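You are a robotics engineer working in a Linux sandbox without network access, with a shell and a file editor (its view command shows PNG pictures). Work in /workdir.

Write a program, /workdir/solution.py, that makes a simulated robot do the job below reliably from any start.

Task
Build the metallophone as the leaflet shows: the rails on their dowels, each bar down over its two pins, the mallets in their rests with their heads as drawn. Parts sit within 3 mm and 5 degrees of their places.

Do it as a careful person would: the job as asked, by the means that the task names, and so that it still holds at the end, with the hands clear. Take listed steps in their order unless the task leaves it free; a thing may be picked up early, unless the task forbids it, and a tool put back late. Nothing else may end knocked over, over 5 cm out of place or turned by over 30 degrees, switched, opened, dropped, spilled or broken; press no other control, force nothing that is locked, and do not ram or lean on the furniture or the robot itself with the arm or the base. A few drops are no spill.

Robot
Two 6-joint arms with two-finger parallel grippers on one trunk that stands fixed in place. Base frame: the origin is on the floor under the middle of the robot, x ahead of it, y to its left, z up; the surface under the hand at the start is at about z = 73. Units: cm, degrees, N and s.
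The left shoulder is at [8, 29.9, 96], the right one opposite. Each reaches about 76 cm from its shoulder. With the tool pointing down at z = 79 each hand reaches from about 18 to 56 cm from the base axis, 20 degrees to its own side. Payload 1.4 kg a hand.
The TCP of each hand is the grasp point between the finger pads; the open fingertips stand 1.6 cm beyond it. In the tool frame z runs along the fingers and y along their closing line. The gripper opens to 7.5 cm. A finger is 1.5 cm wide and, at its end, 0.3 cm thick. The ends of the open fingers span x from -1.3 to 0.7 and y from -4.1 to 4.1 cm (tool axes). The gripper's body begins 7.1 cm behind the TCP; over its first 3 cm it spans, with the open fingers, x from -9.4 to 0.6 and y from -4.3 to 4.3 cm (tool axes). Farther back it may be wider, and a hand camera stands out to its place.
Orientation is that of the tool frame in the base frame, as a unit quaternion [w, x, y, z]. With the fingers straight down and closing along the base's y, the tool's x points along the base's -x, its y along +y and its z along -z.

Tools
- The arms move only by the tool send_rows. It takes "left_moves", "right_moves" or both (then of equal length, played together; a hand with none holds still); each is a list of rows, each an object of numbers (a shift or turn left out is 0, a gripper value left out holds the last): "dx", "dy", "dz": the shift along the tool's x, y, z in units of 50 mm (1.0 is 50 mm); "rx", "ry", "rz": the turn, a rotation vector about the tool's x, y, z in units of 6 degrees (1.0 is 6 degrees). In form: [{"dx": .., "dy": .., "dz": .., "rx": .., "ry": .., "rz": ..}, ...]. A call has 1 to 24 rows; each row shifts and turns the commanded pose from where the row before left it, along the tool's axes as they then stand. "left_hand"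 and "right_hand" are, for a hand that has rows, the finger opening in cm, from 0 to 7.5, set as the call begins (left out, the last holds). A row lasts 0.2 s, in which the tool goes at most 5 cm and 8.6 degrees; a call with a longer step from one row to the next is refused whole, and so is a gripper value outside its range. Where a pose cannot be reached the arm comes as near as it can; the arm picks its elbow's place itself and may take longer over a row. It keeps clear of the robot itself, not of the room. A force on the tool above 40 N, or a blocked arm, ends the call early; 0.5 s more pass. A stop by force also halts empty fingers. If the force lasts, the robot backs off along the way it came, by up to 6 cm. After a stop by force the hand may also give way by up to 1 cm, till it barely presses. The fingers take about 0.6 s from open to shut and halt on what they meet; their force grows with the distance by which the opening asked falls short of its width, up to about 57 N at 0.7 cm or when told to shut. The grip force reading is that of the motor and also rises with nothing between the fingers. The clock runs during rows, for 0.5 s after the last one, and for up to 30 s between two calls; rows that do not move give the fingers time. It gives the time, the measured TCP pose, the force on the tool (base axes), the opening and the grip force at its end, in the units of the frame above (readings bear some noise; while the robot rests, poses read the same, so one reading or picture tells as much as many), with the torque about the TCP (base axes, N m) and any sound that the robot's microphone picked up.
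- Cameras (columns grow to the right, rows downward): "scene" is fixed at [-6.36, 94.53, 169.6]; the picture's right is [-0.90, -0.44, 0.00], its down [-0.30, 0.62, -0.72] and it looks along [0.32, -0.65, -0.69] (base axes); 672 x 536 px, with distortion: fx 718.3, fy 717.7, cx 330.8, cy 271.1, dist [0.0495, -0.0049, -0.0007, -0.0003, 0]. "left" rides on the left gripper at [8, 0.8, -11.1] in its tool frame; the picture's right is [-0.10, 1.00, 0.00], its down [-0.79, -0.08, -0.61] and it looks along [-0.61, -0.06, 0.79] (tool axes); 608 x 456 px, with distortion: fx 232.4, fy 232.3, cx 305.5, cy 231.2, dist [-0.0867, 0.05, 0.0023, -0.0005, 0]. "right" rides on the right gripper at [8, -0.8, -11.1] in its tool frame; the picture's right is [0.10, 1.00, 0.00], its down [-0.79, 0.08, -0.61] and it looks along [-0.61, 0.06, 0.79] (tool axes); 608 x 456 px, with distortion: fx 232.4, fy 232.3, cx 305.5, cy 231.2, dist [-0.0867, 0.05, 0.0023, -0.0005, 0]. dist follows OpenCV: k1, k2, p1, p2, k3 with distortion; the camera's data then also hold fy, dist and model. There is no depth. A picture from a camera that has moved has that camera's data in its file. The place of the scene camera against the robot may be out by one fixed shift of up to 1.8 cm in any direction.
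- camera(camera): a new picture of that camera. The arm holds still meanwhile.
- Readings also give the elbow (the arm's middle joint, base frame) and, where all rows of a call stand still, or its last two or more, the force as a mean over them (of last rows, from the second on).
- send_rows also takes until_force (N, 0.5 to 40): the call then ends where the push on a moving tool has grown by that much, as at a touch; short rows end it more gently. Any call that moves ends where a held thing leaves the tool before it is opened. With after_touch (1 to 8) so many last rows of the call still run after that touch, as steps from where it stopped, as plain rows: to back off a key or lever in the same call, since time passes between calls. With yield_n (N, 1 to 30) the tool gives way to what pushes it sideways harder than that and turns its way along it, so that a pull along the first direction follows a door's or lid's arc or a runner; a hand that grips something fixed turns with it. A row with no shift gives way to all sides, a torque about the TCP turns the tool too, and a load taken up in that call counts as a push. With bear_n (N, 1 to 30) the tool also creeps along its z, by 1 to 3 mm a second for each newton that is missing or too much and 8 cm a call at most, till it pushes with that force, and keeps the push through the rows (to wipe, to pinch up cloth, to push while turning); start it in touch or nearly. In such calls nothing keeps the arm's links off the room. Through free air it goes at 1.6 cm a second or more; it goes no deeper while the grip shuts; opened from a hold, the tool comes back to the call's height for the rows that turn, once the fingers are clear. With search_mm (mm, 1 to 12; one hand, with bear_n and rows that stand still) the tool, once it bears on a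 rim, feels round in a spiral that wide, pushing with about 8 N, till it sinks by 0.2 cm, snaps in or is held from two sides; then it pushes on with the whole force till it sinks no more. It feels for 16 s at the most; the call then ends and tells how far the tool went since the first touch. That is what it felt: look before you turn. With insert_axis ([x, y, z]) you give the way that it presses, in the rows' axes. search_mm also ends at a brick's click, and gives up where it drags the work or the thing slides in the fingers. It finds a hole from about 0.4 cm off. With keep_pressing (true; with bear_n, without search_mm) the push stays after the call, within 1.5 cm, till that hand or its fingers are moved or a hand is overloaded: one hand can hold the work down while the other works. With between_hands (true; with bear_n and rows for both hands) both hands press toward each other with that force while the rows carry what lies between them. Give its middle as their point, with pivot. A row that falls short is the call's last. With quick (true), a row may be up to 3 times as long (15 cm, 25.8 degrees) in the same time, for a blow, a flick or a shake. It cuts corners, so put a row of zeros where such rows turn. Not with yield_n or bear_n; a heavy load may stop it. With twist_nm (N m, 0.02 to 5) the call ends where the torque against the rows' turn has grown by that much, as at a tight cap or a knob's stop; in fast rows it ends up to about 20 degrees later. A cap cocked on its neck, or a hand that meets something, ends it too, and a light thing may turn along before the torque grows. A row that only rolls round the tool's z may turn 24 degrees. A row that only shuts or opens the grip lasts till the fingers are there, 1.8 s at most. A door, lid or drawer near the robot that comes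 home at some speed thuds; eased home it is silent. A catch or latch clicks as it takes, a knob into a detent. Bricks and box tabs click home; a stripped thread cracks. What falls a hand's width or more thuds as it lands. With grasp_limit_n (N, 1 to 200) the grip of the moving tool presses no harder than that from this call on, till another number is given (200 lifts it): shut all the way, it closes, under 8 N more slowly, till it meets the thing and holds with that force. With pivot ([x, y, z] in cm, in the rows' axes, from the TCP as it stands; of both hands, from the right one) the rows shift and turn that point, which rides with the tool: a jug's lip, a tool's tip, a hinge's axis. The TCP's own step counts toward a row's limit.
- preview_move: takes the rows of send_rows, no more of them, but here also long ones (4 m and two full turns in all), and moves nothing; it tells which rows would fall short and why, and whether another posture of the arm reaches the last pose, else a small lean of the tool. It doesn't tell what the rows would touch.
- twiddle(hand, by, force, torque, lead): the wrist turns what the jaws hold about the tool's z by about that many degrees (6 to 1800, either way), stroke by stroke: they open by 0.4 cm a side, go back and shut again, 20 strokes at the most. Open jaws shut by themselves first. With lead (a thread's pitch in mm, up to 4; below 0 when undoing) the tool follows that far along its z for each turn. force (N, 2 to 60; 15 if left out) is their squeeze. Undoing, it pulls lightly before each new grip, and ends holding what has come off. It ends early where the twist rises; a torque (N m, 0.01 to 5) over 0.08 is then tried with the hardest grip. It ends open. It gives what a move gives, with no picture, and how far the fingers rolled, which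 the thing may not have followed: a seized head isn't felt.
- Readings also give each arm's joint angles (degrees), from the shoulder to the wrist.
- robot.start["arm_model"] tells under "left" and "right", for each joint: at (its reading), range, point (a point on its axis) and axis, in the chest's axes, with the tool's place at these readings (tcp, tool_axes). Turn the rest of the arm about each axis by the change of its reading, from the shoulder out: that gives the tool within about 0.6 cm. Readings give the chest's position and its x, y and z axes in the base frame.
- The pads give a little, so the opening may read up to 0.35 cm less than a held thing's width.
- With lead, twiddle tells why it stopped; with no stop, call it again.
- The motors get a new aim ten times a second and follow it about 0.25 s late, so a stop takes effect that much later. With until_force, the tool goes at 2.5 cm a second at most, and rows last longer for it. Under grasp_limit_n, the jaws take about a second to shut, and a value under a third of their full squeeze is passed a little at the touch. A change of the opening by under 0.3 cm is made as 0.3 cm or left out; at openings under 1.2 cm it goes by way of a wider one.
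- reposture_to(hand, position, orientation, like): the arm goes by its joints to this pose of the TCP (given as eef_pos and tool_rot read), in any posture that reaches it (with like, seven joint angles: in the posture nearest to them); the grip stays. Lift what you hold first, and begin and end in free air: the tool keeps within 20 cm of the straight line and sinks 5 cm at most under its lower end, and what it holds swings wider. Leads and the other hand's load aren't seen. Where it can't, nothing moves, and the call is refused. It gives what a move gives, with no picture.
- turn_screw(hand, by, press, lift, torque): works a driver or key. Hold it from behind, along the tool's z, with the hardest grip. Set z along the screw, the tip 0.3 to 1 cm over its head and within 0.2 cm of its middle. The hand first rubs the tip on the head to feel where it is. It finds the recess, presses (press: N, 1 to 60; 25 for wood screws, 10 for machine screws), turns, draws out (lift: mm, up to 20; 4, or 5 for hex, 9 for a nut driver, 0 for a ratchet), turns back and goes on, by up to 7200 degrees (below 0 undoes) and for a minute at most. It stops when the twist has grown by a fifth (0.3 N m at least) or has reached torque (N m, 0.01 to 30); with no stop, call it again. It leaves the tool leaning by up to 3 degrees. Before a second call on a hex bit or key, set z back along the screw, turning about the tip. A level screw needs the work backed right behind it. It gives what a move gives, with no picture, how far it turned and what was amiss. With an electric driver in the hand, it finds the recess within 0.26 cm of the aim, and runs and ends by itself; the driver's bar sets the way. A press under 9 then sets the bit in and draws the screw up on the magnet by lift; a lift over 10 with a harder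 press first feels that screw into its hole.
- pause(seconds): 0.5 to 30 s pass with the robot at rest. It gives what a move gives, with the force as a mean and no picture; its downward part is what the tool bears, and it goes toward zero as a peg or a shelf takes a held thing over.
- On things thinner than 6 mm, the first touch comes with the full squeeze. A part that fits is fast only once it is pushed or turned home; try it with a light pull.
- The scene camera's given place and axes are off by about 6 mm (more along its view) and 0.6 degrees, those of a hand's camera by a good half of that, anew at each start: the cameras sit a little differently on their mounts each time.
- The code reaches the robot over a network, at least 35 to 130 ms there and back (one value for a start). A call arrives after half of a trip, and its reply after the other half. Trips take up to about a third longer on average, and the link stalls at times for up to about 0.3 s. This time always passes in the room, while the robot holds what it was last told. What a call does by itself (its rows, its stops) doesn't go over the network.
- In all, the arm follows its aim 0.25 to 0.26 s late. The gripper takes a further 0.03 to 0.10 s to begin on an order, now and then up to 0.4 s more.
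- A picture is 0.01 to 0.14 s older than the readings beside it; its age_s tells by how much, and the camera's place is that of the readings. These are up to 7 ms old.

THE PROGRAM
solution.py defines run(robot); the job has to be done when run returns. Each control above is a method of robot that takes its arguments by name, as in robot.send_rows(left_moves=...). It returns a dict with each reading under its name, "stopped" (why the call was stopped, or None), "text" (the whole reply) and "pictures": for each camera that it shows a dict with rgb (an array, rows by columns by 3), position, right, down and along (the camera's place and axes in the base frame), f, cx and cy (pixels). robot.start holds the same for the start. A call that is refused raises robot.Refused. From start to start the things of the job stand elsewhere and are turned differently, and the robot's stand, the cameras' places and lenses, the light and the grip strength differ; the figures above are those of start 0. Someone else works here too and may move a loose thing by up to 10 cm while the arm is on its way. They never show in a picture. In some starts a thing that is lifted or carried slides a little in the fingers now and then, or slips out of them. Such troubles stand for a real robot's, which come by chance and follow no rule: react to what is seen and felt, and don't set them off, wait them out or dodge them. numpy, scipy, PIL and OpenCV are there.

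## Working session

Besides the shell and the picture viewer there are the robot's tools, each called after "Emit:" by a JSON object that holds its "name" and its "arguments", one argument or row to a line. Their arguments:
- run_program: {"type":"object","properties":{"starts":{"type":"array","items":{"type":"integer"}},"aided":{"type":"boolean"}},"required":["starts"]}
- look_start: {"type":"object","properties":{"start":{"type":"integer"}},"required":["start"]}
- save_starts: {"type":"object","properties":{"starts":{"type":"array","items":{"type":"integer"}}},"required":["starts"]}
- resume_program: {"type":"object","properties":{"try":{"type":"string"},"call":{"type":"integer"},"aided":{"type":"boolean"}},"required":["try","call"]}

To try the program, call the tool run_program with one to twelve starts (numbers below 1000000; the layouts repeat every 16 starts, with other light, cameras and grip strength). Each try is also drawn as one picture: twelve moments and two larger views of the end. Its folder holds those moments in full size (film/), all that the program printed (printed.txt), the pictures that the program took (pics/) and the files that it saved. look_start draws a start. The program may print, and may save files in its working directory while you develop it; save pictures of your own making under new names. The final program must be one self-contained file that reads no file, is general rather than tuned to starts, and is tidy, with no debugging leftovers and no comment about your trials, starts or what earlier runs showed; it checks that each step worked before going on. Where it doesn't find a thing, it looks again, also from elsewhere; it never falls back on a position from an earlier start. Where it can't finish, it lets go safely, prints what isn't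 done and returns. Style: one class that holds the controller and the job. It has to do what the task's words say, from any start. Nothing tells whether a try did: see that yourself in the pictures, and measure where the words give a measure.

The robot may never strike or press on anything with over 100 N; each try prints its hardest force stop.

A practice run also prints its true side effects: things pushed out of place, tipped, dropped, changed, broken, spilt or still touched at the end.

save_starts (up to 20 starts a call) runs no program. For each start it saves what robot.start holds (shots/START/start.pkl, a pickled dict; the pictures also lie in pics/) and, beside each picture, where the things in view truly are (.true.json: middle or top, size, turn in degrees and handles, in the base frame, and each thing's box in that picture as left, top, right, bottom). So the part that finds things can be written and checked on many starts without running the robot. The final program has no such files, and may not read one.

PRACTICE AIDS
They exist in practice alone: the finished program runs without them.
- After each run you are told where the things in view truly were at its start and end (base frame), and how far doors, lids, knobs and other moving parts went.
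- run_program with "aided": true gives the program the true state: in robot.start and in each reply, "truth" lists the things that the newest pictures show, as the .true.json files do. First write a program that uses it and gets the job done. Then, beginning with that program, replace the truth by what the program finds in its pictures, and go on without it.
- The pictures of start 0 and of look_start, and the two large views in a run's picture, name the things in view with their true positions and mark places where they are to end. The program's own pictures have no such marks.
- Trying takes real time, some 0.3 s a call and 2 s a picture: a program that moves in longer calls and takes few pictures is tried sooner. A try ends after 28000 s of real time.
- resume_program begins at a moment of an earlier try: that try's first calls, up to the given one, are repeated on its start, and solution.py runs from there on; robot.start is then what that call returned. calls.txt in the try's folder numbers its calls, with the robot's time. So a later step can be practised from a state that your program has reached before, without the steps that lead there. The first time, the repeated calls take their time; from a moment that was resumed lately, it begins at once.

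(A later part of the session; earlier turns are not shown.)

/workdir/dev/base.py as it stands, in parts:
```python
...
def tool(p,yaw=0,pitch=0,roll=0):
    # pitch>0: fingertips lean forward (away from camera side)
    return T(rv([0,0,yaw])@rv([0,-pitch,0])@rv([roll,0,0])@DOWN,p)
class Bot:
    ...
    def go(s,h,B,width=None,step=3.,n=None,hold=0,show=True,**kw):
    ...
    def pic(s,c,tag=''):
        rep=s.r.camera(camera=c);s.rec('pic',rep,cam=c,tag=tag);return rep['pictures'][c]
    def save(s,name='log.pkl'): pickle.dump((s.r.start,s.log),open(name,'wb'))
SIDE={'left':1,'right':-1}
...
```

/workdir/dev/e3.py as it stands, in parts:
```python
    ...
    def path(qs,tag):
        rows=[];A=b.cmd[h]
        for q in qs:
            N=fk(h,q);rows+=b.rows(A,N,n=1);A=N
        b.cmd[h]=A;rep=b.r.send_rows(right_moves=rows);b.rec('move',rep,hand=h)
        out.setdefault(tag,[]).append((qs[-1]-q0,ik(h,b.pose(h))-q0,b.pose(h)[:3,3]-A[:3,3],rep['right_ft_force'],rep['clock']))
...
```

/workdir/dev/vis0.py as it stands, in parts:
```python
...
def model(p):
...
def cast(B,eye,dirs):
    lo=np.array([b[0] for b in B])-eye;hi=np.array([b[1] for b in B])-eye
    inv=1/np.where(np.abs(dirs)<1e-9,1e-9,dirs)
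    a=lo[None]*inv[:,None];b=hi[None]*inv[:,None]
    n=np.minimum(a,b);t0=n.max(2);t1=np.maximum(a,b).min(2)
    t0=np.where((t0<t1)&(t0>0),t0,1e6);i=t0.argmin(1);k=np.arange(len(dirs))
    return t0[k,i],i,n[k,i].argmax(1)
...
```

```bash
cd /workdir; ls; ls dev runs; cat dev/base.py
```

```text
dev
pics
runs
shots
solution.py
start0
v
dev:
ba.pkl
ba.py
base.py
e1.py
e2.py
e3.py
kin.py
t1.py
t2.py
t3.py
t4.py
vis0.py

runs:
002_start8
003_start7
004_start7
005_start7
import numpy as np, pickle
from scipy.spatial.transform import Rotation as Rot
def q2R(q): return Rot.from_quat([q[1],q[2],q[3],q[0]]).as_matrix()
def T(R=np.eye(3),p=(0,0,0)):
    M=np.eye(4);M[:3,:3]=R;M[:3,3]=p;return M
def rv(v): return Rot.from_rotvec(np.radians(v)).as_matrix()
DOWN=np.diag([-1.,1,-1])
def tool(p,yaw=0,pitch=0,roll=0):
    # pitch>0: fingertips lean forward (away from camera side)
    return T(rv([0,0,yaw])@rv([0,-pitch,0])@rv([roll,0,0])@DOWN,p)
class Bot:
    def __init__(s,robot):
        s.r=robot;s.last=robot.start;s.log=[]
        s.cmd={h:s.pose(h) for h in('left','right')}
    def pose(s,h): return T(q2R(s.last[h+'_tool_rot']),s.last[h+'_eef_pos'])
    def rec(s,kind,rep,**k):
        s.last={**s.last,**rep}
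        s.log.append(dict(kind=kind,rep=rep,cmd={h:c.copy() for h,c in s.cmd.items()},**k))
    def rows(s,A,B,step=3.,turn=7.,n=None):
        w=Rot.from_matrix(A[:3,:3].T@B[:3,:3]).as_rotvec(degrees=True)
        d=B[:3,3]-A[:3,3]
        n=n or max(1,int(np.ceil(max(np.linalg.norm(d)/step,np.linalg.norm(w)/turn))))
        out=[]
        for i in range(n):
            R=A[:3,:3]@rv(w*i/n); t=R.T@d/n/5; r=w/n/6
            out.append(dict(dx=t[0],dy=t[1],dz=t[2],rx=r[0],ry=r[1],rz=r[2]))
        return [{k:float(v) for k,v in r.items()} for r in out]
    def go(s,h,B,width=None,step=3.,n=None,hold=0,show=True,**kw):
        rows=s.rows(s.cmd[h],B,step,n=n)+[{} for _ in range(hold)]
        s.cmd[h]=B.copy()
        while rows:
            a={h+'_moves':rows[:24]};rows=rows[24:]
            if width is not None:a[h+'_hand']=width
            rep=s.r.send_rows(**a,**kw);s.rec('move',rep,hand=h)
        if show:s.show(h)
        return rep
    def show(s,h):
        P=s.pose(h);B=s.cmd[h]
        print(len(s.log),h[0],'t%.1f'%s.last['clock'],'cmd',B[:3,3].round(2),'err',(P[:3,3]-B[:3,3]).round(2),Rot.from_matrix(P[:3,:3]@B[:3,:3].T).as_rotvec(degrees=True).round(1),'F',s.last[h+'_ft_force'],'w',s.last[h+'_width'],s.last['stopped'] or '')
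    def pic(s,c,tag=''):
        rep=s.r.camera(camera=c);s.rec('pic',rep,cam=c,tag=tag);return rep['pictures'][c]
    def save(s,name='log.pkl'): pickle.dump((s.r.start,s.log),open(name,'wb'))
SIDE={'left':1,'right':-1}
def fk(h,q):
    az,a2,a4,a5,b,c=q
    R=rv([0,0,az]);p=np.array([6,30*SIDE[h],96.])+R@[2,0,0]
    R=R@rv([0,a2,0]);p=p+R@[0,0,26.4]
    R=R@rv([0,a4-90,0]);p=p+R@[24.5,0,6.0]
    R=R@rv([0,a5-90,0]);p=p+R@[0,0,-7.41]
    R=R@rv([b,0,0])@DOWN@rv([0,0,c])
    return T(R,p+R@[4.4,0,16.63])
def ik(h,M):
    W=M[:3,3]-M[:3,:3]@[4.4,0,16.63]-[6,30*SIDE[h],96.]
    az=np.degrees(np.arctan2(W[1],W[0]));R=rv([0,0,-az])@M[:3,:3]@DOWN
    s,b,c=Rot.from_matrix(R).as_euler('YXZ',degrees=True)
    r=np.hypot(W[0],W[1])-2+7.41*np.sin(np.radians(s));z=W[2]+7.41*np.cos(np.radians(s))
    l2=np.hypot(24.5,6);k=(r*r+z*z-26.4**2-l2**2)/(2*26.4*l2)
    if abs(k)>1:return None
    e=np.arccos(k);a2=np.degrees(np.arctan2(r,z)-np.arctan2(l2*np.sin(e),26.4+l2*np.cos(e)))
    a4=np.degrees(e+np.arctan2(6,24.5))
    return np.array([az,a2,a4,s+180-a2-a4,b,-c])
def joints(h,rep):
    j=rep[h+'_joint angles'];m=-SIDE[h]
    return np.array([m*j[0],j[1],j[3],j[4],-m*(j[5]-90),m*j[6]])
def okq(q): return q is not None and q[2]>22 and abs(q[3])<85 and abs(q[5])<114 and q[2]<170
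```

```bash
cd /workdir; cat dev/vis0.py; cat dev/e3.py; cat shots/7/pics/*scene*.true.json | head -c 3000
```

```text
"""Parametric kit model + edge fitting used for measuring the kit."""
import numpy as np, cv2
from scipy.spatial.transform import Rotation as Rot
def T(R=np.eye(3),p=(0,0,0)):
    M=np.eye(4);M[:3,:3]=R;M[:3,3]=p;return M
def campose(p): return T(Rot.from_matrix(np.array([p['right'],p['down'],p['along']]).T).as_matrix(),p['position'])
def app(M,P): return P@M[:3,:3].T+M[:3,3]
def proj(pic,P):
    z=np.maximum(P[...,2],1e-3);x=P[...,0]/z;y=P[...,1]/z;k1,k2,p1,p2,k3=pic['dist']
    r=x*x+y*y;g=1+r*(k1+r*(k2+r*k3))
    return np.stack([pic['cx']+pic['f']*(x*g+2*p1*x*y+p2*(r+2*x*x)),pic['cy']+pic['fy']*(y*g+p1*(r+2*y*y)+2*p2*x*y)],-1)
PAR=dict(plate=.4,fx0=-2.6,h=3.4,eb=14.5,wall=1.0,dx=3.4,dy=16.,dl=3.9,dr=2.45,drad=.35,dotr=.6,doty=16.,dotx=3.4,
  ry=6.,rw=.4,rh0=1.9,rh1=2.6,ra=-9.2,rb=-8.5,rc=-7.3,rd=-5.5,re=-4.3,rf=-2.7,
  railh=1.2,feltw=.6,feltl=15.2,felth=1.4,hy=16.,hr=.45,pitch=3.9,pinr=.15,pinh=2.7,
  bh=.276,bhr=.33,L0=13.5,dL=.571,barz=1.2,barw=1.1,bart=.5,ky=1.7,kw=.35,kx0=-10.1,kx1=9.7,
  mz=1.55,mr=.3,mh=.95,mhy=9.05,mx=-16.9,c1=21.5,c2=34.5,cw=.4,cl=1.3,cg=.45,ch=1.9,cb=1.2,dtop=4.4)
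SLOT={0:(2.9,-28.5),1:(8.3,28.5),2:(13.7,-28.5),3:(-2.5,28.5),4:(-2.5,-28.5),5:(13.7,28.5),6:(8.3,-28.5),7:(2.9,28.5)}
def model(p):
    B=[];C=[];Y=[];S=[]
    def box(x0,x1,y0,y1,z0,z1,m): B.append(([min(x0,x1),min(y0,y1),z0],[max(x0,x1),max(y0,y1),z1],m))
    box(-100,100,-100,100,-2,-.9,'table')
    box(-22.8,11.2,-39,39,-.9,0,'board')
    box(-9.4,9.4,-17.5,17.5,0,p['plate'],'wood')
    for s in(1,-1):
        box(p['fx0'],9.4,s*p['eb'],s*17.5,p['plate'],p['h'],'wood')
        y=s*p['ry'];w=p['rw']
        box(p['ra'],p['rf'],y-w,y+w,p['plate'],p['rh0'],'dark')
        for a,b in(('ra','rb'),('rc','rd'),('re','rf')): box(p[a],p[b],y-w,y+w,p['rh0'],p['rh1'],'dark')
        C.append(([p['dotx'],s*p['doty'],p['h']],p['dotr'],'dot'))
        for t in(1,-1):
            x=p['dx']+t*(p['dl'] if s>0 else p['dr'])
            Y.append(([x,s*p['dy'],p['h']],[x,s*p['dy'],p['dtop']],p['drad'],'dowel'))
            box(p['kx0'],p['kx1'],s*28.5+t*p['ky']-p['kw'],s*28.5+t*p['ky']+p['kw'],0,p['barz'],'dark')
        for c in(p['c1'],p['c2']):
            box(p['mx']-p['cl'],p['mx']+p['cl'],s*c-p['cw'],s*c+p['cw'],0,p['cb'],'dark')
            for t in(1,-1):box(p['mx']+t*p['cg'],p['mx']+t*p['cl'],s*c-p['cw'],s*c+p['cw'],p['cb'],p['ch'],'dark')
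        Y.append(([p['mx'],s*18,p['mz']],[p['mx'],s*36,p['mz']],p['mr'],'shaft'))
        S.append(([p['mx'],s*(28+p['mhy']),p['mz']],p['mh'],'head'))
    box(p['fx0'],p['fx0']+p['wall'],-p['eb'],p['eb'],p['plate'],p['h'],'wood')
    box(9.4-p['wall'],9.4,-p['eb'],p['eb'],p['plate'],p['h'],'wood')
    for x in(-13.6,-18.8):
        box(x-.9,x+.9,-16.8,16.8,0,p['railh'],'dark')
        box(x-p['feltw'],x+p['feltw'],-p['feltl'],p['feltl'],p['railh'],p['felth'],'felt')
        for s in(1,-1):C.append(([x,s*p['hy'],p['railh']],p['hr'],'hole'))
        for i in range(8):Y.append(([x,(i-3.5)*p['pitch'],p['felth']],[x,(i-3.5)*p['pitch'],p['pinh']],p['pinr'],'pin'))
    for i,(x,y) in SLOT.items():
        L=p['L0']-i*p['dL'];x-=5.8
        box(x-p['barw'],x+p['barw'],y-L/2,y+L/2,p['barz'],p['barz']+p['bart'],'bar%d'%i)
        for s in(1,-1):C.append(([x,y+s*p['bh']*L,p['barz']+p['bart']],p['bhr'],'hole'))
    return B,C,Y,S
def samples(p,eye,ref=PAR):
    B,C,Y,S=model(p);B0=model(ref)[0];P=[];D=[];K=[]
    for (lo,hi,m),(l0,h0,_) in list(zip(B,B0))[1:]:
        lo=np.array(lo,float);hi=np.array(hi,float)
        for a in range(3):
            n=max(1,int((h0[a]-l0[a])/.4));f=(np.arange(n)+.5)/n
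            for u in(0,1):
                for v in(0,1):
                    q=np.tile(lo,(n,1));q[:,a]+=f*(hi[a]-lo[a]);b=(a+1)%3;c=(a+2)%3
                    if u:q[:,b]=hi[b]
                    if v:q[:,c]=hi[c]
                    P.append(q);D.append(np.tile(np.eye(3)[a],(n,1)));K+=[0]*n
    t=np.arange(16)*np.pi/8
    for c,r,m in C:
        P.append(np.array(c)+r*np.c_[np.cos(t),np.sin(t),0*t]);D.append(np.c_[-np.sin(t),np.cos(t),0*t]);K+=[1]*16
    for a,b,r,m in Y:
        a=np.array(a);b=np.array(b);n=40 if m=='shaft' else 4;q=a+((np.arange(n)+.5)/n)[:,None]*(b-a);d=(b-a)/np.linalg.norm(b-a)
        o=np.cross(d,q-eye);o/=np.linalg.norm(o,axis=1)[:,None]
        for s in(1,-1):P.append(q+s*r*o);D.append(np.tile(d,(n,1)));K+=[2]*n
    for c,r,m in S:
        v=np.array(c)-eye;v/=np.linalg.norm(v);a=np.cross(v,[0,1,0]);a/=np.linalg.norm(a);b=np.cross(v,a)
        P.append(np.array(c)+r*(np.outer(np.cos(t),a)+np.outer(np.sin(t),b)));D.append(np.outer(-np.sin(t),a)+np.outer(np.cos(t),b));K+=[3]*16
    return np.vstack(P),np.vstack(D),np.array(K)
def cast(B,eye,dirs):
    lo=np.array([b[0] for b in B])-eye;hi=np.array([b[1] for b in B])-eye
    inv=1/np.where(np.abs(dirs)<1e-9,1e-9,dirs)
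    a=lo[None]*inv[:,None];b=hi[None]*inv[:,None]
    n=np.minimum(a,b);t0=n.max(2);t1=np.maximum(a,b).min(2)
    t0=np.where((t0<t1)&(t0>0),t0,1e6);i=t0.argmin(1);k=np.arange(len(dirs))
    return t0[k,i],i,n[k,i].argmax(1)
def handmask(pic):
    g=cv2.GaussianBlur(pic['rgb'],(0,0),1.).astype(int)
    m=((g.max(2)<95)&(g.max(2)-g.min(2)<30)).astype(np.uint8);m[:185]=0
    m=cv2.morphologyEx(m,cv2.MORPH_OPEN,np.ones((3,3)))
    n,l=cv2.connectedComponents(m);keep=np.unique(l[340:400,260:340]);keep=keep[keep>0]
    return cv2.dilate(np.isin(l,keep).astype(np.uint8),np.ones((9,9)))>0
def visible(p,pic,C,mask):
    eye=C[:3,3];P,D,K=samples(p,eye);Ci=np.linalg.inv(C);Q=app(Ci,P);uv=proj(pic,Q);h,w=mask.shape
    ok=(Q[:,2]>2)&(uv[:,0]>5)&(uv[:,0]<w-6)&(uv[:,1]>5)&(uv[:,1]<h-6);i=np.flatnonzero(ok)
    i=i[~mask[uv[i,1].astype(int),uv[i,0].astype(int)]]
    B=model(p)[0];v=P[i]-eye;d=np.linalg.norm(v,axis=1);v/=d[:,None]
    t,_,_=cast(B,eye,v);k=t>d-.05;i=i[k];v=v[k];d=d[k]
    o=np.cross(v,D[i]);ln=np.linalg.norm(o,axis=1);o/=ln[:,None]+1e-9
    r=[]
    for s in(-2.5,-.3,.3,2.5):
        u=v+o*s/pic['f'];t,b,f=cast(B,eye,u);m=np.array([hash(x[2])%9973 for x in B])[b]
        r.append((m*3+f,(eye+u*t[:,None])[np.arange(len(t)),f]))
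    diff=lambda a,b:(a[0]!=b[0])|(np.abs(a[1]-b[1])>.05)
    ok=((diff(r[1],r[2])&~diff(r[0],r[1])&~diff(r[2],r[3]))|(K[i]>0))&(ln>.25)
    return i[ok]
def cands(pic,C,P,D,R):
    Ci=np.linalg.inv(C);uv=proj(pic,app(Ci,P));t=proj(pic,app(Ci,P+.01*D))-uv;t/=np.linalg.norm(t,axis=1)[:,None];n=np.c_[-t[:,1],t[:,0]]
    s=np.arange(-R-1,R+1.01,.5);im=pic['rgb'].astype(np.float32);pr=0
    for a in(-1,0,1):
        g=(uv+a*t)[:,None]+s[None,:,None]*n[:,None]
        pr=pr+cv2.remap(im,g[...,0].astype(np.float32),g[...,1].astype(np.float32),cv2.INTER_CUBIC,borderMode=cv2.BORDER_REPLICATE)/3
    g=np.linalg.norm(pr[:,3:]-pr[:,:-3],axis=2)/1.5;s=(s[3:]+s[:-3])/2
    a,b,c=g[:,:-2],g[:,1:-1],g[:,2:];pk=(b>a)&(b>=c)
    off=s[1:-1]+.25*(a-c)/np.minimum(a-2*b+c,-1e-6);w=np.where(pk,b*b/(b*b+12**2),0)*(b>4)
    return uv,n,off,w
def delta(x): return T(Rot.from_rotvec(x[3:]).as_matrix(),x[:3])
def track(p,pic,C,mask,sig=(8,6,4,3,2,1.5,1,1,.7,.7)):
    for k,sg in enumerate(sig):
        if k%2==0:
            i=visible(p,pic,C,mask);P,D,K=samples(p,C[:3,3]);P=P[i];D=D[i];uv,n,off,w=cands(pic,C,P,D,int(2.5*sg+1))
        for it in range(4):
            Q=app(np.linalg.inv(C),P);u=proj(pic,Q);d=((u-uv)*n).sum(1)
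            J=np.stack([((proj(pic,app(np.linalg.inv(delta(e*1e-4)),Q))-u)*n).sum(1)/1e-4 for e in np.eye(6)],1)
            W=w*np.exp(-.5*((off-d[:,None])/sg)**2);S=W.sum(1);r=(W*off).sum(1)/(S+1e-9)-d;c=S/(S+.15)
            x=np.linalg.solve(J.T@(J*c[:,None])+np.diag([1,1,1,300,300,300.]),J.T@(c*r));C=C@delta(x)
    return C,i,uv+(r+d)[:,None]*n,n,c,r
def overlay(p,pic,C,mask,z=3,c=None):
    i=visible(p,pic,C,mask);P,D,K=samples(p,C[:3,3]);uv=proj(pic,app(np.linalg.inv(C),P[i]))
    im=cv2.resize(pic['rgb'],None,fx=z,fy=z,interpolation=cv2.INTER_CUBIC)
    for u in uv:cv2.circle(im,tuple(np.round((u+.5)*z-.5).astype(int)),1,(0,0,255),-1)
    return im
def run(robot):
    np.set_printoptions(suppress=True,linewidth=200,precision=2)
    b=Bot(robot);h='right';out={}
    b.go(h,tool([38,-14,90],0,5),show=False)
    B=tool([46,-14,84],0,15);b.go(h,B,hold=2,show=False);q0=ik(h,B)
    def path(qs,tag):
        rows=[];A=b.cmd[h]
        for q in qs:
            N=fk(h,q);rows+=b.rows(A,N,n=1);A=N
        b.cmd[h]=A;rep=b.r.send_rows(right_moves=rows);b.rec('move',rep,hand=h)
        out.setdefault(tag,[]).append((qs[-1]-q0,ik(h,b.pose(h))-q0,b.pose(h)[:3,3]-A[:3,3],rep['right_ft_force'],rep['clock']))
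    for i in range(6):path([q0],'zero')
    for j in range(6):
        for d in list(np.arange(.2,1.3,.2))+list(np.arange(1.0,-1.3,-.2))+list(np.arange(-1,.1,.2)):path([q0+d*np.eye(6)[j]],'j%d'%j)
    up=lambda z:ik(h,T(B[:3,:3],B[:3,3]+[0,0,z]))
    for n in(1,4,12):
        for i in range(6):
            path([up(1.5)],'up');path([up(z) for z in np.linspace(1.5,0,n+1)[1:]],'down%d'%n)
    rng=np.random.default_rng(0)
    for i in range(8):
        q=q0+rng.normal(0,1,6);path([q],'pre');path([q+a*(-1)**k for k,a in enumerate(np.linspace(1.,0,14))],'dither')
    for i in range(8):
        q=q0+rng.normal(0,1,6);path([q],'pre');path([q+a*(-1)**(k//2) for k,a in enumerate(np.linspace(.8,0,22))],'dither2')
    pickle.dump(out,open('out.pkl','wb'))
{"time_s": 0.0, "things": [{"name": "pin rail", "centre": [28.7, -6.0, 75.3], "size": [33.6, 1.8, 2.9], "yaw": -90.0, "tilt": 0, "foot_top_z": [73.9, 76.8], "box": [237, 240, 376, 349]}, {"name": "pin rail", "centre": [23.5, -6.0, 75.3], "size": [33.6, 1.8, 2.9], "yaw": -90.0, "tilt": 0, "foot_top_z": [73.9, 76.8], "box": [220, 261, 320, 342]}, {"name": "tone bar", "centre": [39.4, -34.5, 75.3], "size": [2.2, 13.5, 0.5], "yaw": 0.0, "tilt": 0, "foot_top_z": [75.1, 75.6], "box": [431, 311, 498, 363]}, {"name": "tone bar", "centre": [44.8, 22.5, 75.3], "size": [2.2, 12.9, 0.5], "yaw": 0.0, "tilt": 0, "foot_top_z": [75.1, 75.6], "box": [224, 138, 273, 174]}, {"name": "tone bar", "centre": [50.2, -34.5, 75.3], "size": [2.2, 12.4, 0.5], "yaw": 0.0, "tilt": 0, "foot_top_z": [75.1, 75.6], "box": [465, 269, 527, 316]}, {"name": "tone bar", "centre": [34.0, 22.5, 75.3], "size": [2.2, 11.8, 0.5], "yaw": 0.0, "tilt": 0, "foot_top_z": [75.1, 75.6], "box": [185, 170, 238, 211]}, {"name": "tone bar", "centre": [34.0, -34.5, 75.3], "size": [2.2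, 11.2, 0.5], "yaw": 0.0, "tilt": 0, "foot_top_z": [75.1, 75.6], "box": [420, 337, 478, 382]}, {"name": "tone bar", "centre": [50.2, 22.5, 75.3], "size": [2.2, 10.7, 0.5], "yaw": 0.0, "tilt": 0, "foot_top_z": [75.1, 75.6], "box": [259, 129, 285, 152]}, {"name": "tone bar", "centre": [44.8, -34.5, 75.3], "size": [2.2, 10.1, 0.5], "yaw": 0.0, "tilt": 0, "foot_top_z": [75.1, 75.6], "box": [455, 295, 506, 334]}, {"name": "tone bar", "centre": [39.4, 22.5, 75.3], "size": [2.2, 9.5, 0.5], "yaw": 0.0, "tilt": 0, "foot_top_z": [75.1, 75.6], "box": [207, 156, 250, 188]}, {"name": "lesson mallet", "centre": [25.4, 22.0, 75.4], "size": [20.0, 1.9, 1.9], "yaw": 90.0, "tilt": 15, "foot_top_z": [74.3, 76.6], "box": [145, 194, 225, 254]}, {"name": "lesson mallet", "centre": [25.4, -34.0, 75.4], "size": [20.0, 1.9, 1.9], "yaw": -90.0, "tilt": 15, "foot_top_z": [74.3, 76.6], "box": [396, 376, 467, 431]}, {"name": "metallophone work board", "centre": [36.5, -6.0, 74.4], "size": [78.0, 34.0, 2.8], "yaw": -90.0, "tilt": 0, "foot_top_z": [73.0, 75.8], "box": [124, 108, 550, 461]}, {"name": "metallophone sound box", "centre": [42.3, -6.0, 76.2], "size": [35.0, 18.8, 4.6], "yaw": -90.0, "tilt": 0, "foot_top_z": [73.9, 78.5], "box": [251, 153, 453, 329]}, {"name": "metallophone leaflet", "centre": [66.5, 7.0, 86.3], "size": [42.0, 19.3, 26.5], "yaw": -88.0, "tilt": 0, "foot_top_z": [73.0, 99.5], "box": [260, -3, 497, 210]}]}
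```

View /workdir/start0/pics/000_scene.png

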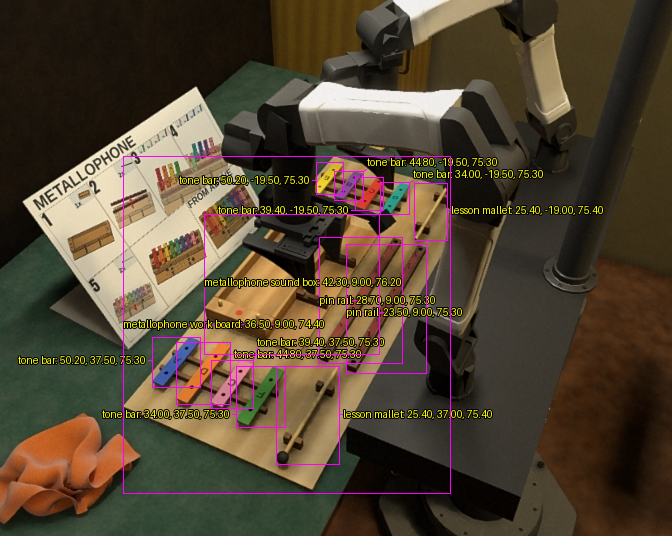

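```bash
cd /workdir; python -c "
import pickle,numpy as np,cv2
ims=[]
for s in (0,2,7,15):
    st=pickle.load(open(f'shots/{s}/start.pkl','rb'))
    print(s,st['left_eef_pos'],st['right_eef_pos'],st['left_tool_rot'],st['right_tool_rot'])
    ims.append(np.hstack([st['pictures'][h]['rgb'] for h in('left','right')]))
cv2.imwrite('v/a.png',np.vstack(ims)[:,:,::-1])
"; cat dev/ba.py | head -60
```

```text
0 [26.8, 28.95, 99.09] [27.19, -1.78, 96.24] [0.0, 0.0, 1.0, -0.002] [-0.001, -0.002, 1.0, 0.004]
2 [22.96, 50.13, 96.16] [26.38, -6.82, 100.21] [-0.004, -0.003, 1.0, 0.01] [0.0, -0.001, 1.0, 0.006]
7 [29.63, 15.53, 100.11] [30.44, -13.99, 101.46] [0.003, -0.001, 1.0, -0.006] [0.003, -0.001, 1.0, -0.001]
15 [32.18, 22.83, 101.05] [32.23, -8.58, 96.24] [0.0, 0.0, 1.0, -0.004] [-0.001, -0.001, 1.0, 0.003]
import sys,pickle,json;sys.path.insert(0,'dev')
from vis0 import *
from PIL import Image
np.set_printoptions(suppress=True,linewidth=200,precision=2)
pics=[]
for f in('003','004'):
    s,l=pickle.load(open(f'runs/{f}_start7/log.pkl','rb'));last=s
    for e in l:
        if e['kind']!='pic':last=e['rep']
        elif e['cam']!='scene':pics.append(dict(e['rep']['pictures'][e['cam']],cam=e['cam'],tag=e['tag'],rep=last))
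p=dict(PAR,c1=22.5,c2=33.5,ky=2.0,kw=.4,kx0=-10.2,kx1=9.8,fx0=-2.4,wall=1.0,cw=.45)
K=T(p=[42.3,-6,73.9])
for q in pics:
    q['m']=handmask(q);q['C0']=np.linalg.inv(K)@campose(q)
    C=q['C0'].copy()
    if q['cam']=='right':
        C[:3,:3]=Rot.from_rotvec([0,0,-1.4],degrees=True).as_matrix()@C[:3,:3];C[0,3]+=.3
    q['C']=track(p,q,C,q['m'],sig=(12,12,8,8,6,4,3,2) if q['cam']=='left' else (6,4,3,2))[0]
names=[k for k in p if k not in('pinh','dtop','barz','mx','mhy')]
use=[q for i,q in enumerate(pics) if q['tag']!='fr']
for rnd,sg in enumerate((3,3,2,2,1.5,1,1,.7,.7)):
    H=np.eye(len(names))*30;g=np.zeros(len(names));tot=[]
    for q in use:
        q['C'],i,u,n,c,r=track(p,q,q['C'],q['m'],sig=(sg,));C=q['C'];Ci=np.linalg.inv(C)
        P=samples(p,C[:3,3])[0][i];Q=app(Ci,P);u0=proj(q,Q);r=((u-u0)*n).sum(1)
        A=np.stack([((proj(q,app(np.linalg.inv(delta(e*1e-4)),Q))-u0)*n).sum(1)/1e-4 for e in np.eye(6)],1)
        if q is use[0]:
            base=samples(p,C[:3,3])[0];dP=[(samples({**p,k:p[k]+1e-3},C[:3,3])[0]-base)/1e-3 for k in names]
            rad=[j for j,k in enumerate(names) if k in('drad','pinr','mr','mh')]
        for j in rad:dP[j]=(samples({**p,names[j]:p[names[j]]+1e-3},C[:3,3])[0]-samples(p,C[:3,3])[0])/1e-3
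        B=np.stack([((proj(q,app(Ci,P+1e-3*d[i]))-u0)*n).sum(1)/1e-3 for d in dP],1)
        w=np.sqrt(c)[:,None];A=A*w;B=B*w;r=r*w[:,0]
        B=B-A@np.linalg.lstsq(A,B,rcond=None)[0];H+=B.T@B;g+=B.T@r;tot.append((c.mean(),np.sqrt((r**2).sum()/c.sum())))
    x=np.linalg.solve(H,g)*1.3
    for k,v in zip(names,x):p[k]+=v
    print(rnd,np.mean(tot,0),np.abs(x).max(),flush=True)
print({k:round(float(v),3) for k,v in p.items()})
for q in pics:
    q['C'],i,u,n,c,r=track(p,q,q['C'],q['m'],sig=(3,2,1,.7));q['q']=c.mean()
pickle.dump((p,pics),open('dev/ba.pkl','wb'))
print(np.array([q['q'] for q in pics]))
```

View /workdir/v/a.png

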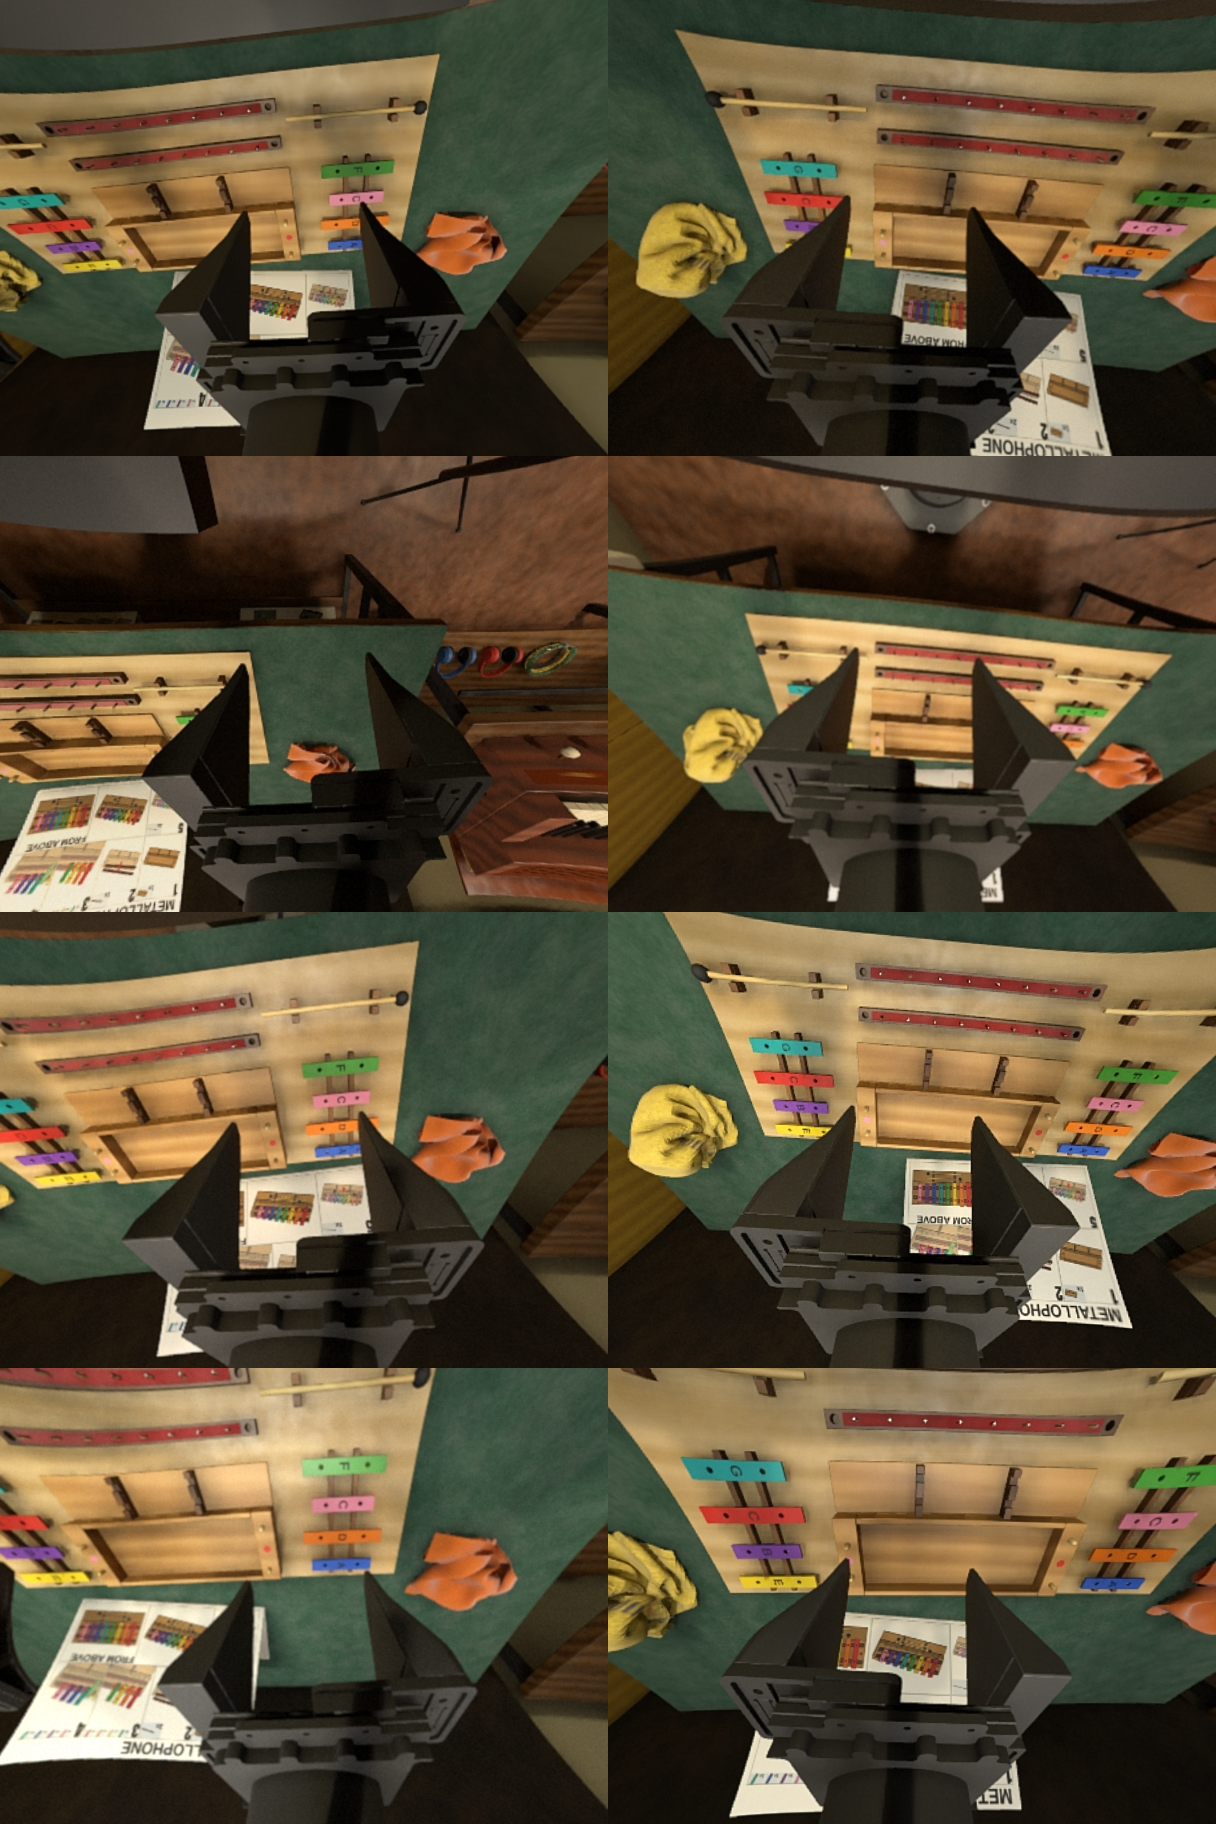

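```bash
cd /workdir; df -h . | tail -1; du -sh runs shots; ls runs/004_start7 | head; ls runs/004_start7/pics | head -4; python -c "
import pickle,sys;sys.path.insert(0,'dev')
from vis0 import *
p,pics=pickle.load(open('dev/ba.pkl','rb'))
print({k:round(float(v),3) for k,v in p.items()})
B=model(p)[0];acc={}
for q in pics[::3]:
    if q['q']<.7: continue
    u,v=np.meshgrid(np.arange(0,608,4),np.arange(0,456,4));u=u.ravel();v=v.ravel()
    K=np.array([[q['f'],0,q['cx']],[0,q['fy'],q['cy']],[0,0,1]])
    x=cv2.undistortPoints(np.c_[u,v].astype(float)[:,None],K,np.array(q['dist']))[:,0]
    d=np.c_[x,np.ones(len(x))]@q['C'][:3,:3].T
    t,b,f=cast(B,q['C'][:3,3],d)
    for k in set(b):
        m=(b==k)&(t<70)&~q['m'][v,u]
        for top in (0,1):
            acc.setdefault((B[k][2],top),[]).append(q['rgb'][v,u][m&((f==2)==top)])
for k,v in sorted(acc.items()):
    v=np.vstack(v)
    if len(v):print(k,len(v),np.median(v,0),np.percentile(v,10,axis=0),np.percentile(v,90,axis=0))
"
```

```text
/dev/vda        252G  1.6G   80G   2% /
116M	runs
63M	shots
calls.txt
film
film.png
log.pkl
pics
printed.txt
solution.py
000_left.json
000_left.png
000_right.json
000_right.png
{'plate': 0.748, 'fx0': -2.965, 'h': 3.236, 'eb': 14.375, 'wall': 0.707, 'dx': 3.216, 'dy': 15.815, 'dl': 3.871, 'dr': 2.488, 'drad': 0.365, 'dotr': 0.586, 'doty': 15.935, 'dotx': 3.272, 'ry': 6.007, 'rw': 0.479, 'rh0': 1.922, 'rh1': 2.609, 'ra': -9.173, 'rb': -8.291, 'rc': -7.315, 'rd': -5.48, 're': -4.511, 'rf': -3.002, 'railh': 1.359, 'feltw': 0.598, 'feltl': 14.8, 'felth': 1.584, 'hy': 15.808, 'hr': 0.451, 'pitch': 3.854, 'pinr': 0.062, 'pinh': 2.7, 'bh': 0.277, 'bhr': 0.323, 'L0': 13.492, 'dL': 0.572, 'barz': 1.2, 'barw': 1.096, 'bart': 0.47, 'ky': 1.804, 'kw': 0.371, 'kx0': -10.271, 'kx1': 9.969, 'mz': 1.615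, 'mr': 0.285, 'mh': 0.928, 'mhy': 9.05, 'mx': -16.9, 'c1': 22.521, 'c2': 33.545, 'cw': 0.47, 'cl': 1.553, 'cg': 0.354, 'ch': 1.849, 'cb': 1.127, 'dtop': 4.4}
('bar0', 0) 231 [102.  40.  23.] [67. 20.  6.] [163.  81.  54.]
('bar0', 1) 2724 [218.  73.  57.] [149.3  54.   42. ] [253. 100.  86.]
('bar1', 0) 146 [143.   76.   25.5] [105.5  48.5   6. ] [187.5 107.   42.5]
('bar1', 1) 1112 [239. 133.  42.] [177.  85.  24.] [255. 146.  55.]
('bar2', 0) 285 [133. 102.  18.] [66.4 47.4  0. ] [184.6 151.   41. ]
('bar2', 1) 1884 [247.  214.5  56. ] [159.3 136.   35. ] [255.  247.   82.7]
('bar3', 0) 36 [90.5 95.5 48.5] [54.5 76.  22. ] [133.  151.5  94. ]
('bar3', 1) 1201 [121. 180.  98.] [ 89. 154.  66.] [161. 205. 136.]
('bar4', 0) 162 [37.  65.5 48. ] [17.1 36.  19. ] [ 71.4 110.9  92. ]
('bar4', 1) 2245 [ 73. 178. 166.] [ 44. 138. 127.] [133.  196.6 182. ]
('bar5', 0) 139 [51. 57. 82.] [31.8 41.8 57. ] [ 89.   96.2 129. ]
('bar5', 1) 746 [ 67. 100. 181.] [44. 56. 90.] [ 80.5 115.  207. ]
('bar6', 0) 198 [79. 45. 60.] [41.  21.  25.7] [128.3  80.5 107.9]
('bar6', 1) 1650 [155.  92. 172.] [88.  55.  96.9] [172. 114. 190.]
('bar7', 0) 61 [142.  81.  76.] [123.  66.  60.] [185. 126. 111.]
('bar7', 1) 1209 [253. 164. 182.] [193. 114. 122.] [255. 181. 192.]
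('board', 0) 138 [60.5 50.5 26.5] [22.4 21.7  6. ] [136.9 118.   82.3]
('board', 1) 60548 [190. 158. 107.] [138. 114.  73.] [224. 189. 130.]
('dark', 0) 4774 [53. 33. 14.] [38. 21.  5.] [93. 67. 42.]
('dark', 1) 5101 [132.  99.  70.] [95. 71. 47.] [161. 124.  96.]
('felt', 0) 171 [100.  54.  40.] [63. 21. 12.] [139.  84.  68.]
('felt', 1) 1878 [151.  73.  61.] [86. 33. 25.] [185.  102.   88.3]
('table', 1) 86429 [81. 95. 69.] [51. 62. 41.] [234. 220. 193.]
('wood', 0) 10653 [98. 62. 25.] [66. 38. 11.] [137.  91.  40.]
('wood', 1) 65225 [204. 156.  97.] [153. 114.  67.] [236. 184. 121.]
```

```bash
cd /workdir; cat > dev/e4.py <<'E'
def run(robot):
    np.set_printoptions(suppress=True,linewidth=200,precision=2)
    b=Bot(robot)
    b.go('right',tool([33,-22,98],0,0))
    b.go('left',tool([36,8,92],0,0),width=3.0)
    b.go('right',tool([36,-12,103],80,45),width=7.5);b.pic('right','side')
    b.go('right',tool([36,-4,103],80,35));b.pic('right','side')
    b.go('right',tool([36,-14,103],80,45))
    b.go('left',tool([36,8,92],-90,0));b.pic('right','back')
    b.go('left',tool([36,10,92],-45,0));b.pic('right','back')
    b.go('right',tool([30,-25,103],0,0))
    for h,y in(('left',9),('right',6)):
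        b.go(h,tool([30,y,84],0,0))
        for w in(7.5,6,4.5,3,1.5,0):
            b.go(h,b.cmd[h],width=w,hold=4);b.pic(h,'w')
        b.go(h,tool([28,30*SIDE[h],100],0,0))
    b.save()
E
cat dev/base.py dev/e4.py > solution.py
```

```text
(no output)
```

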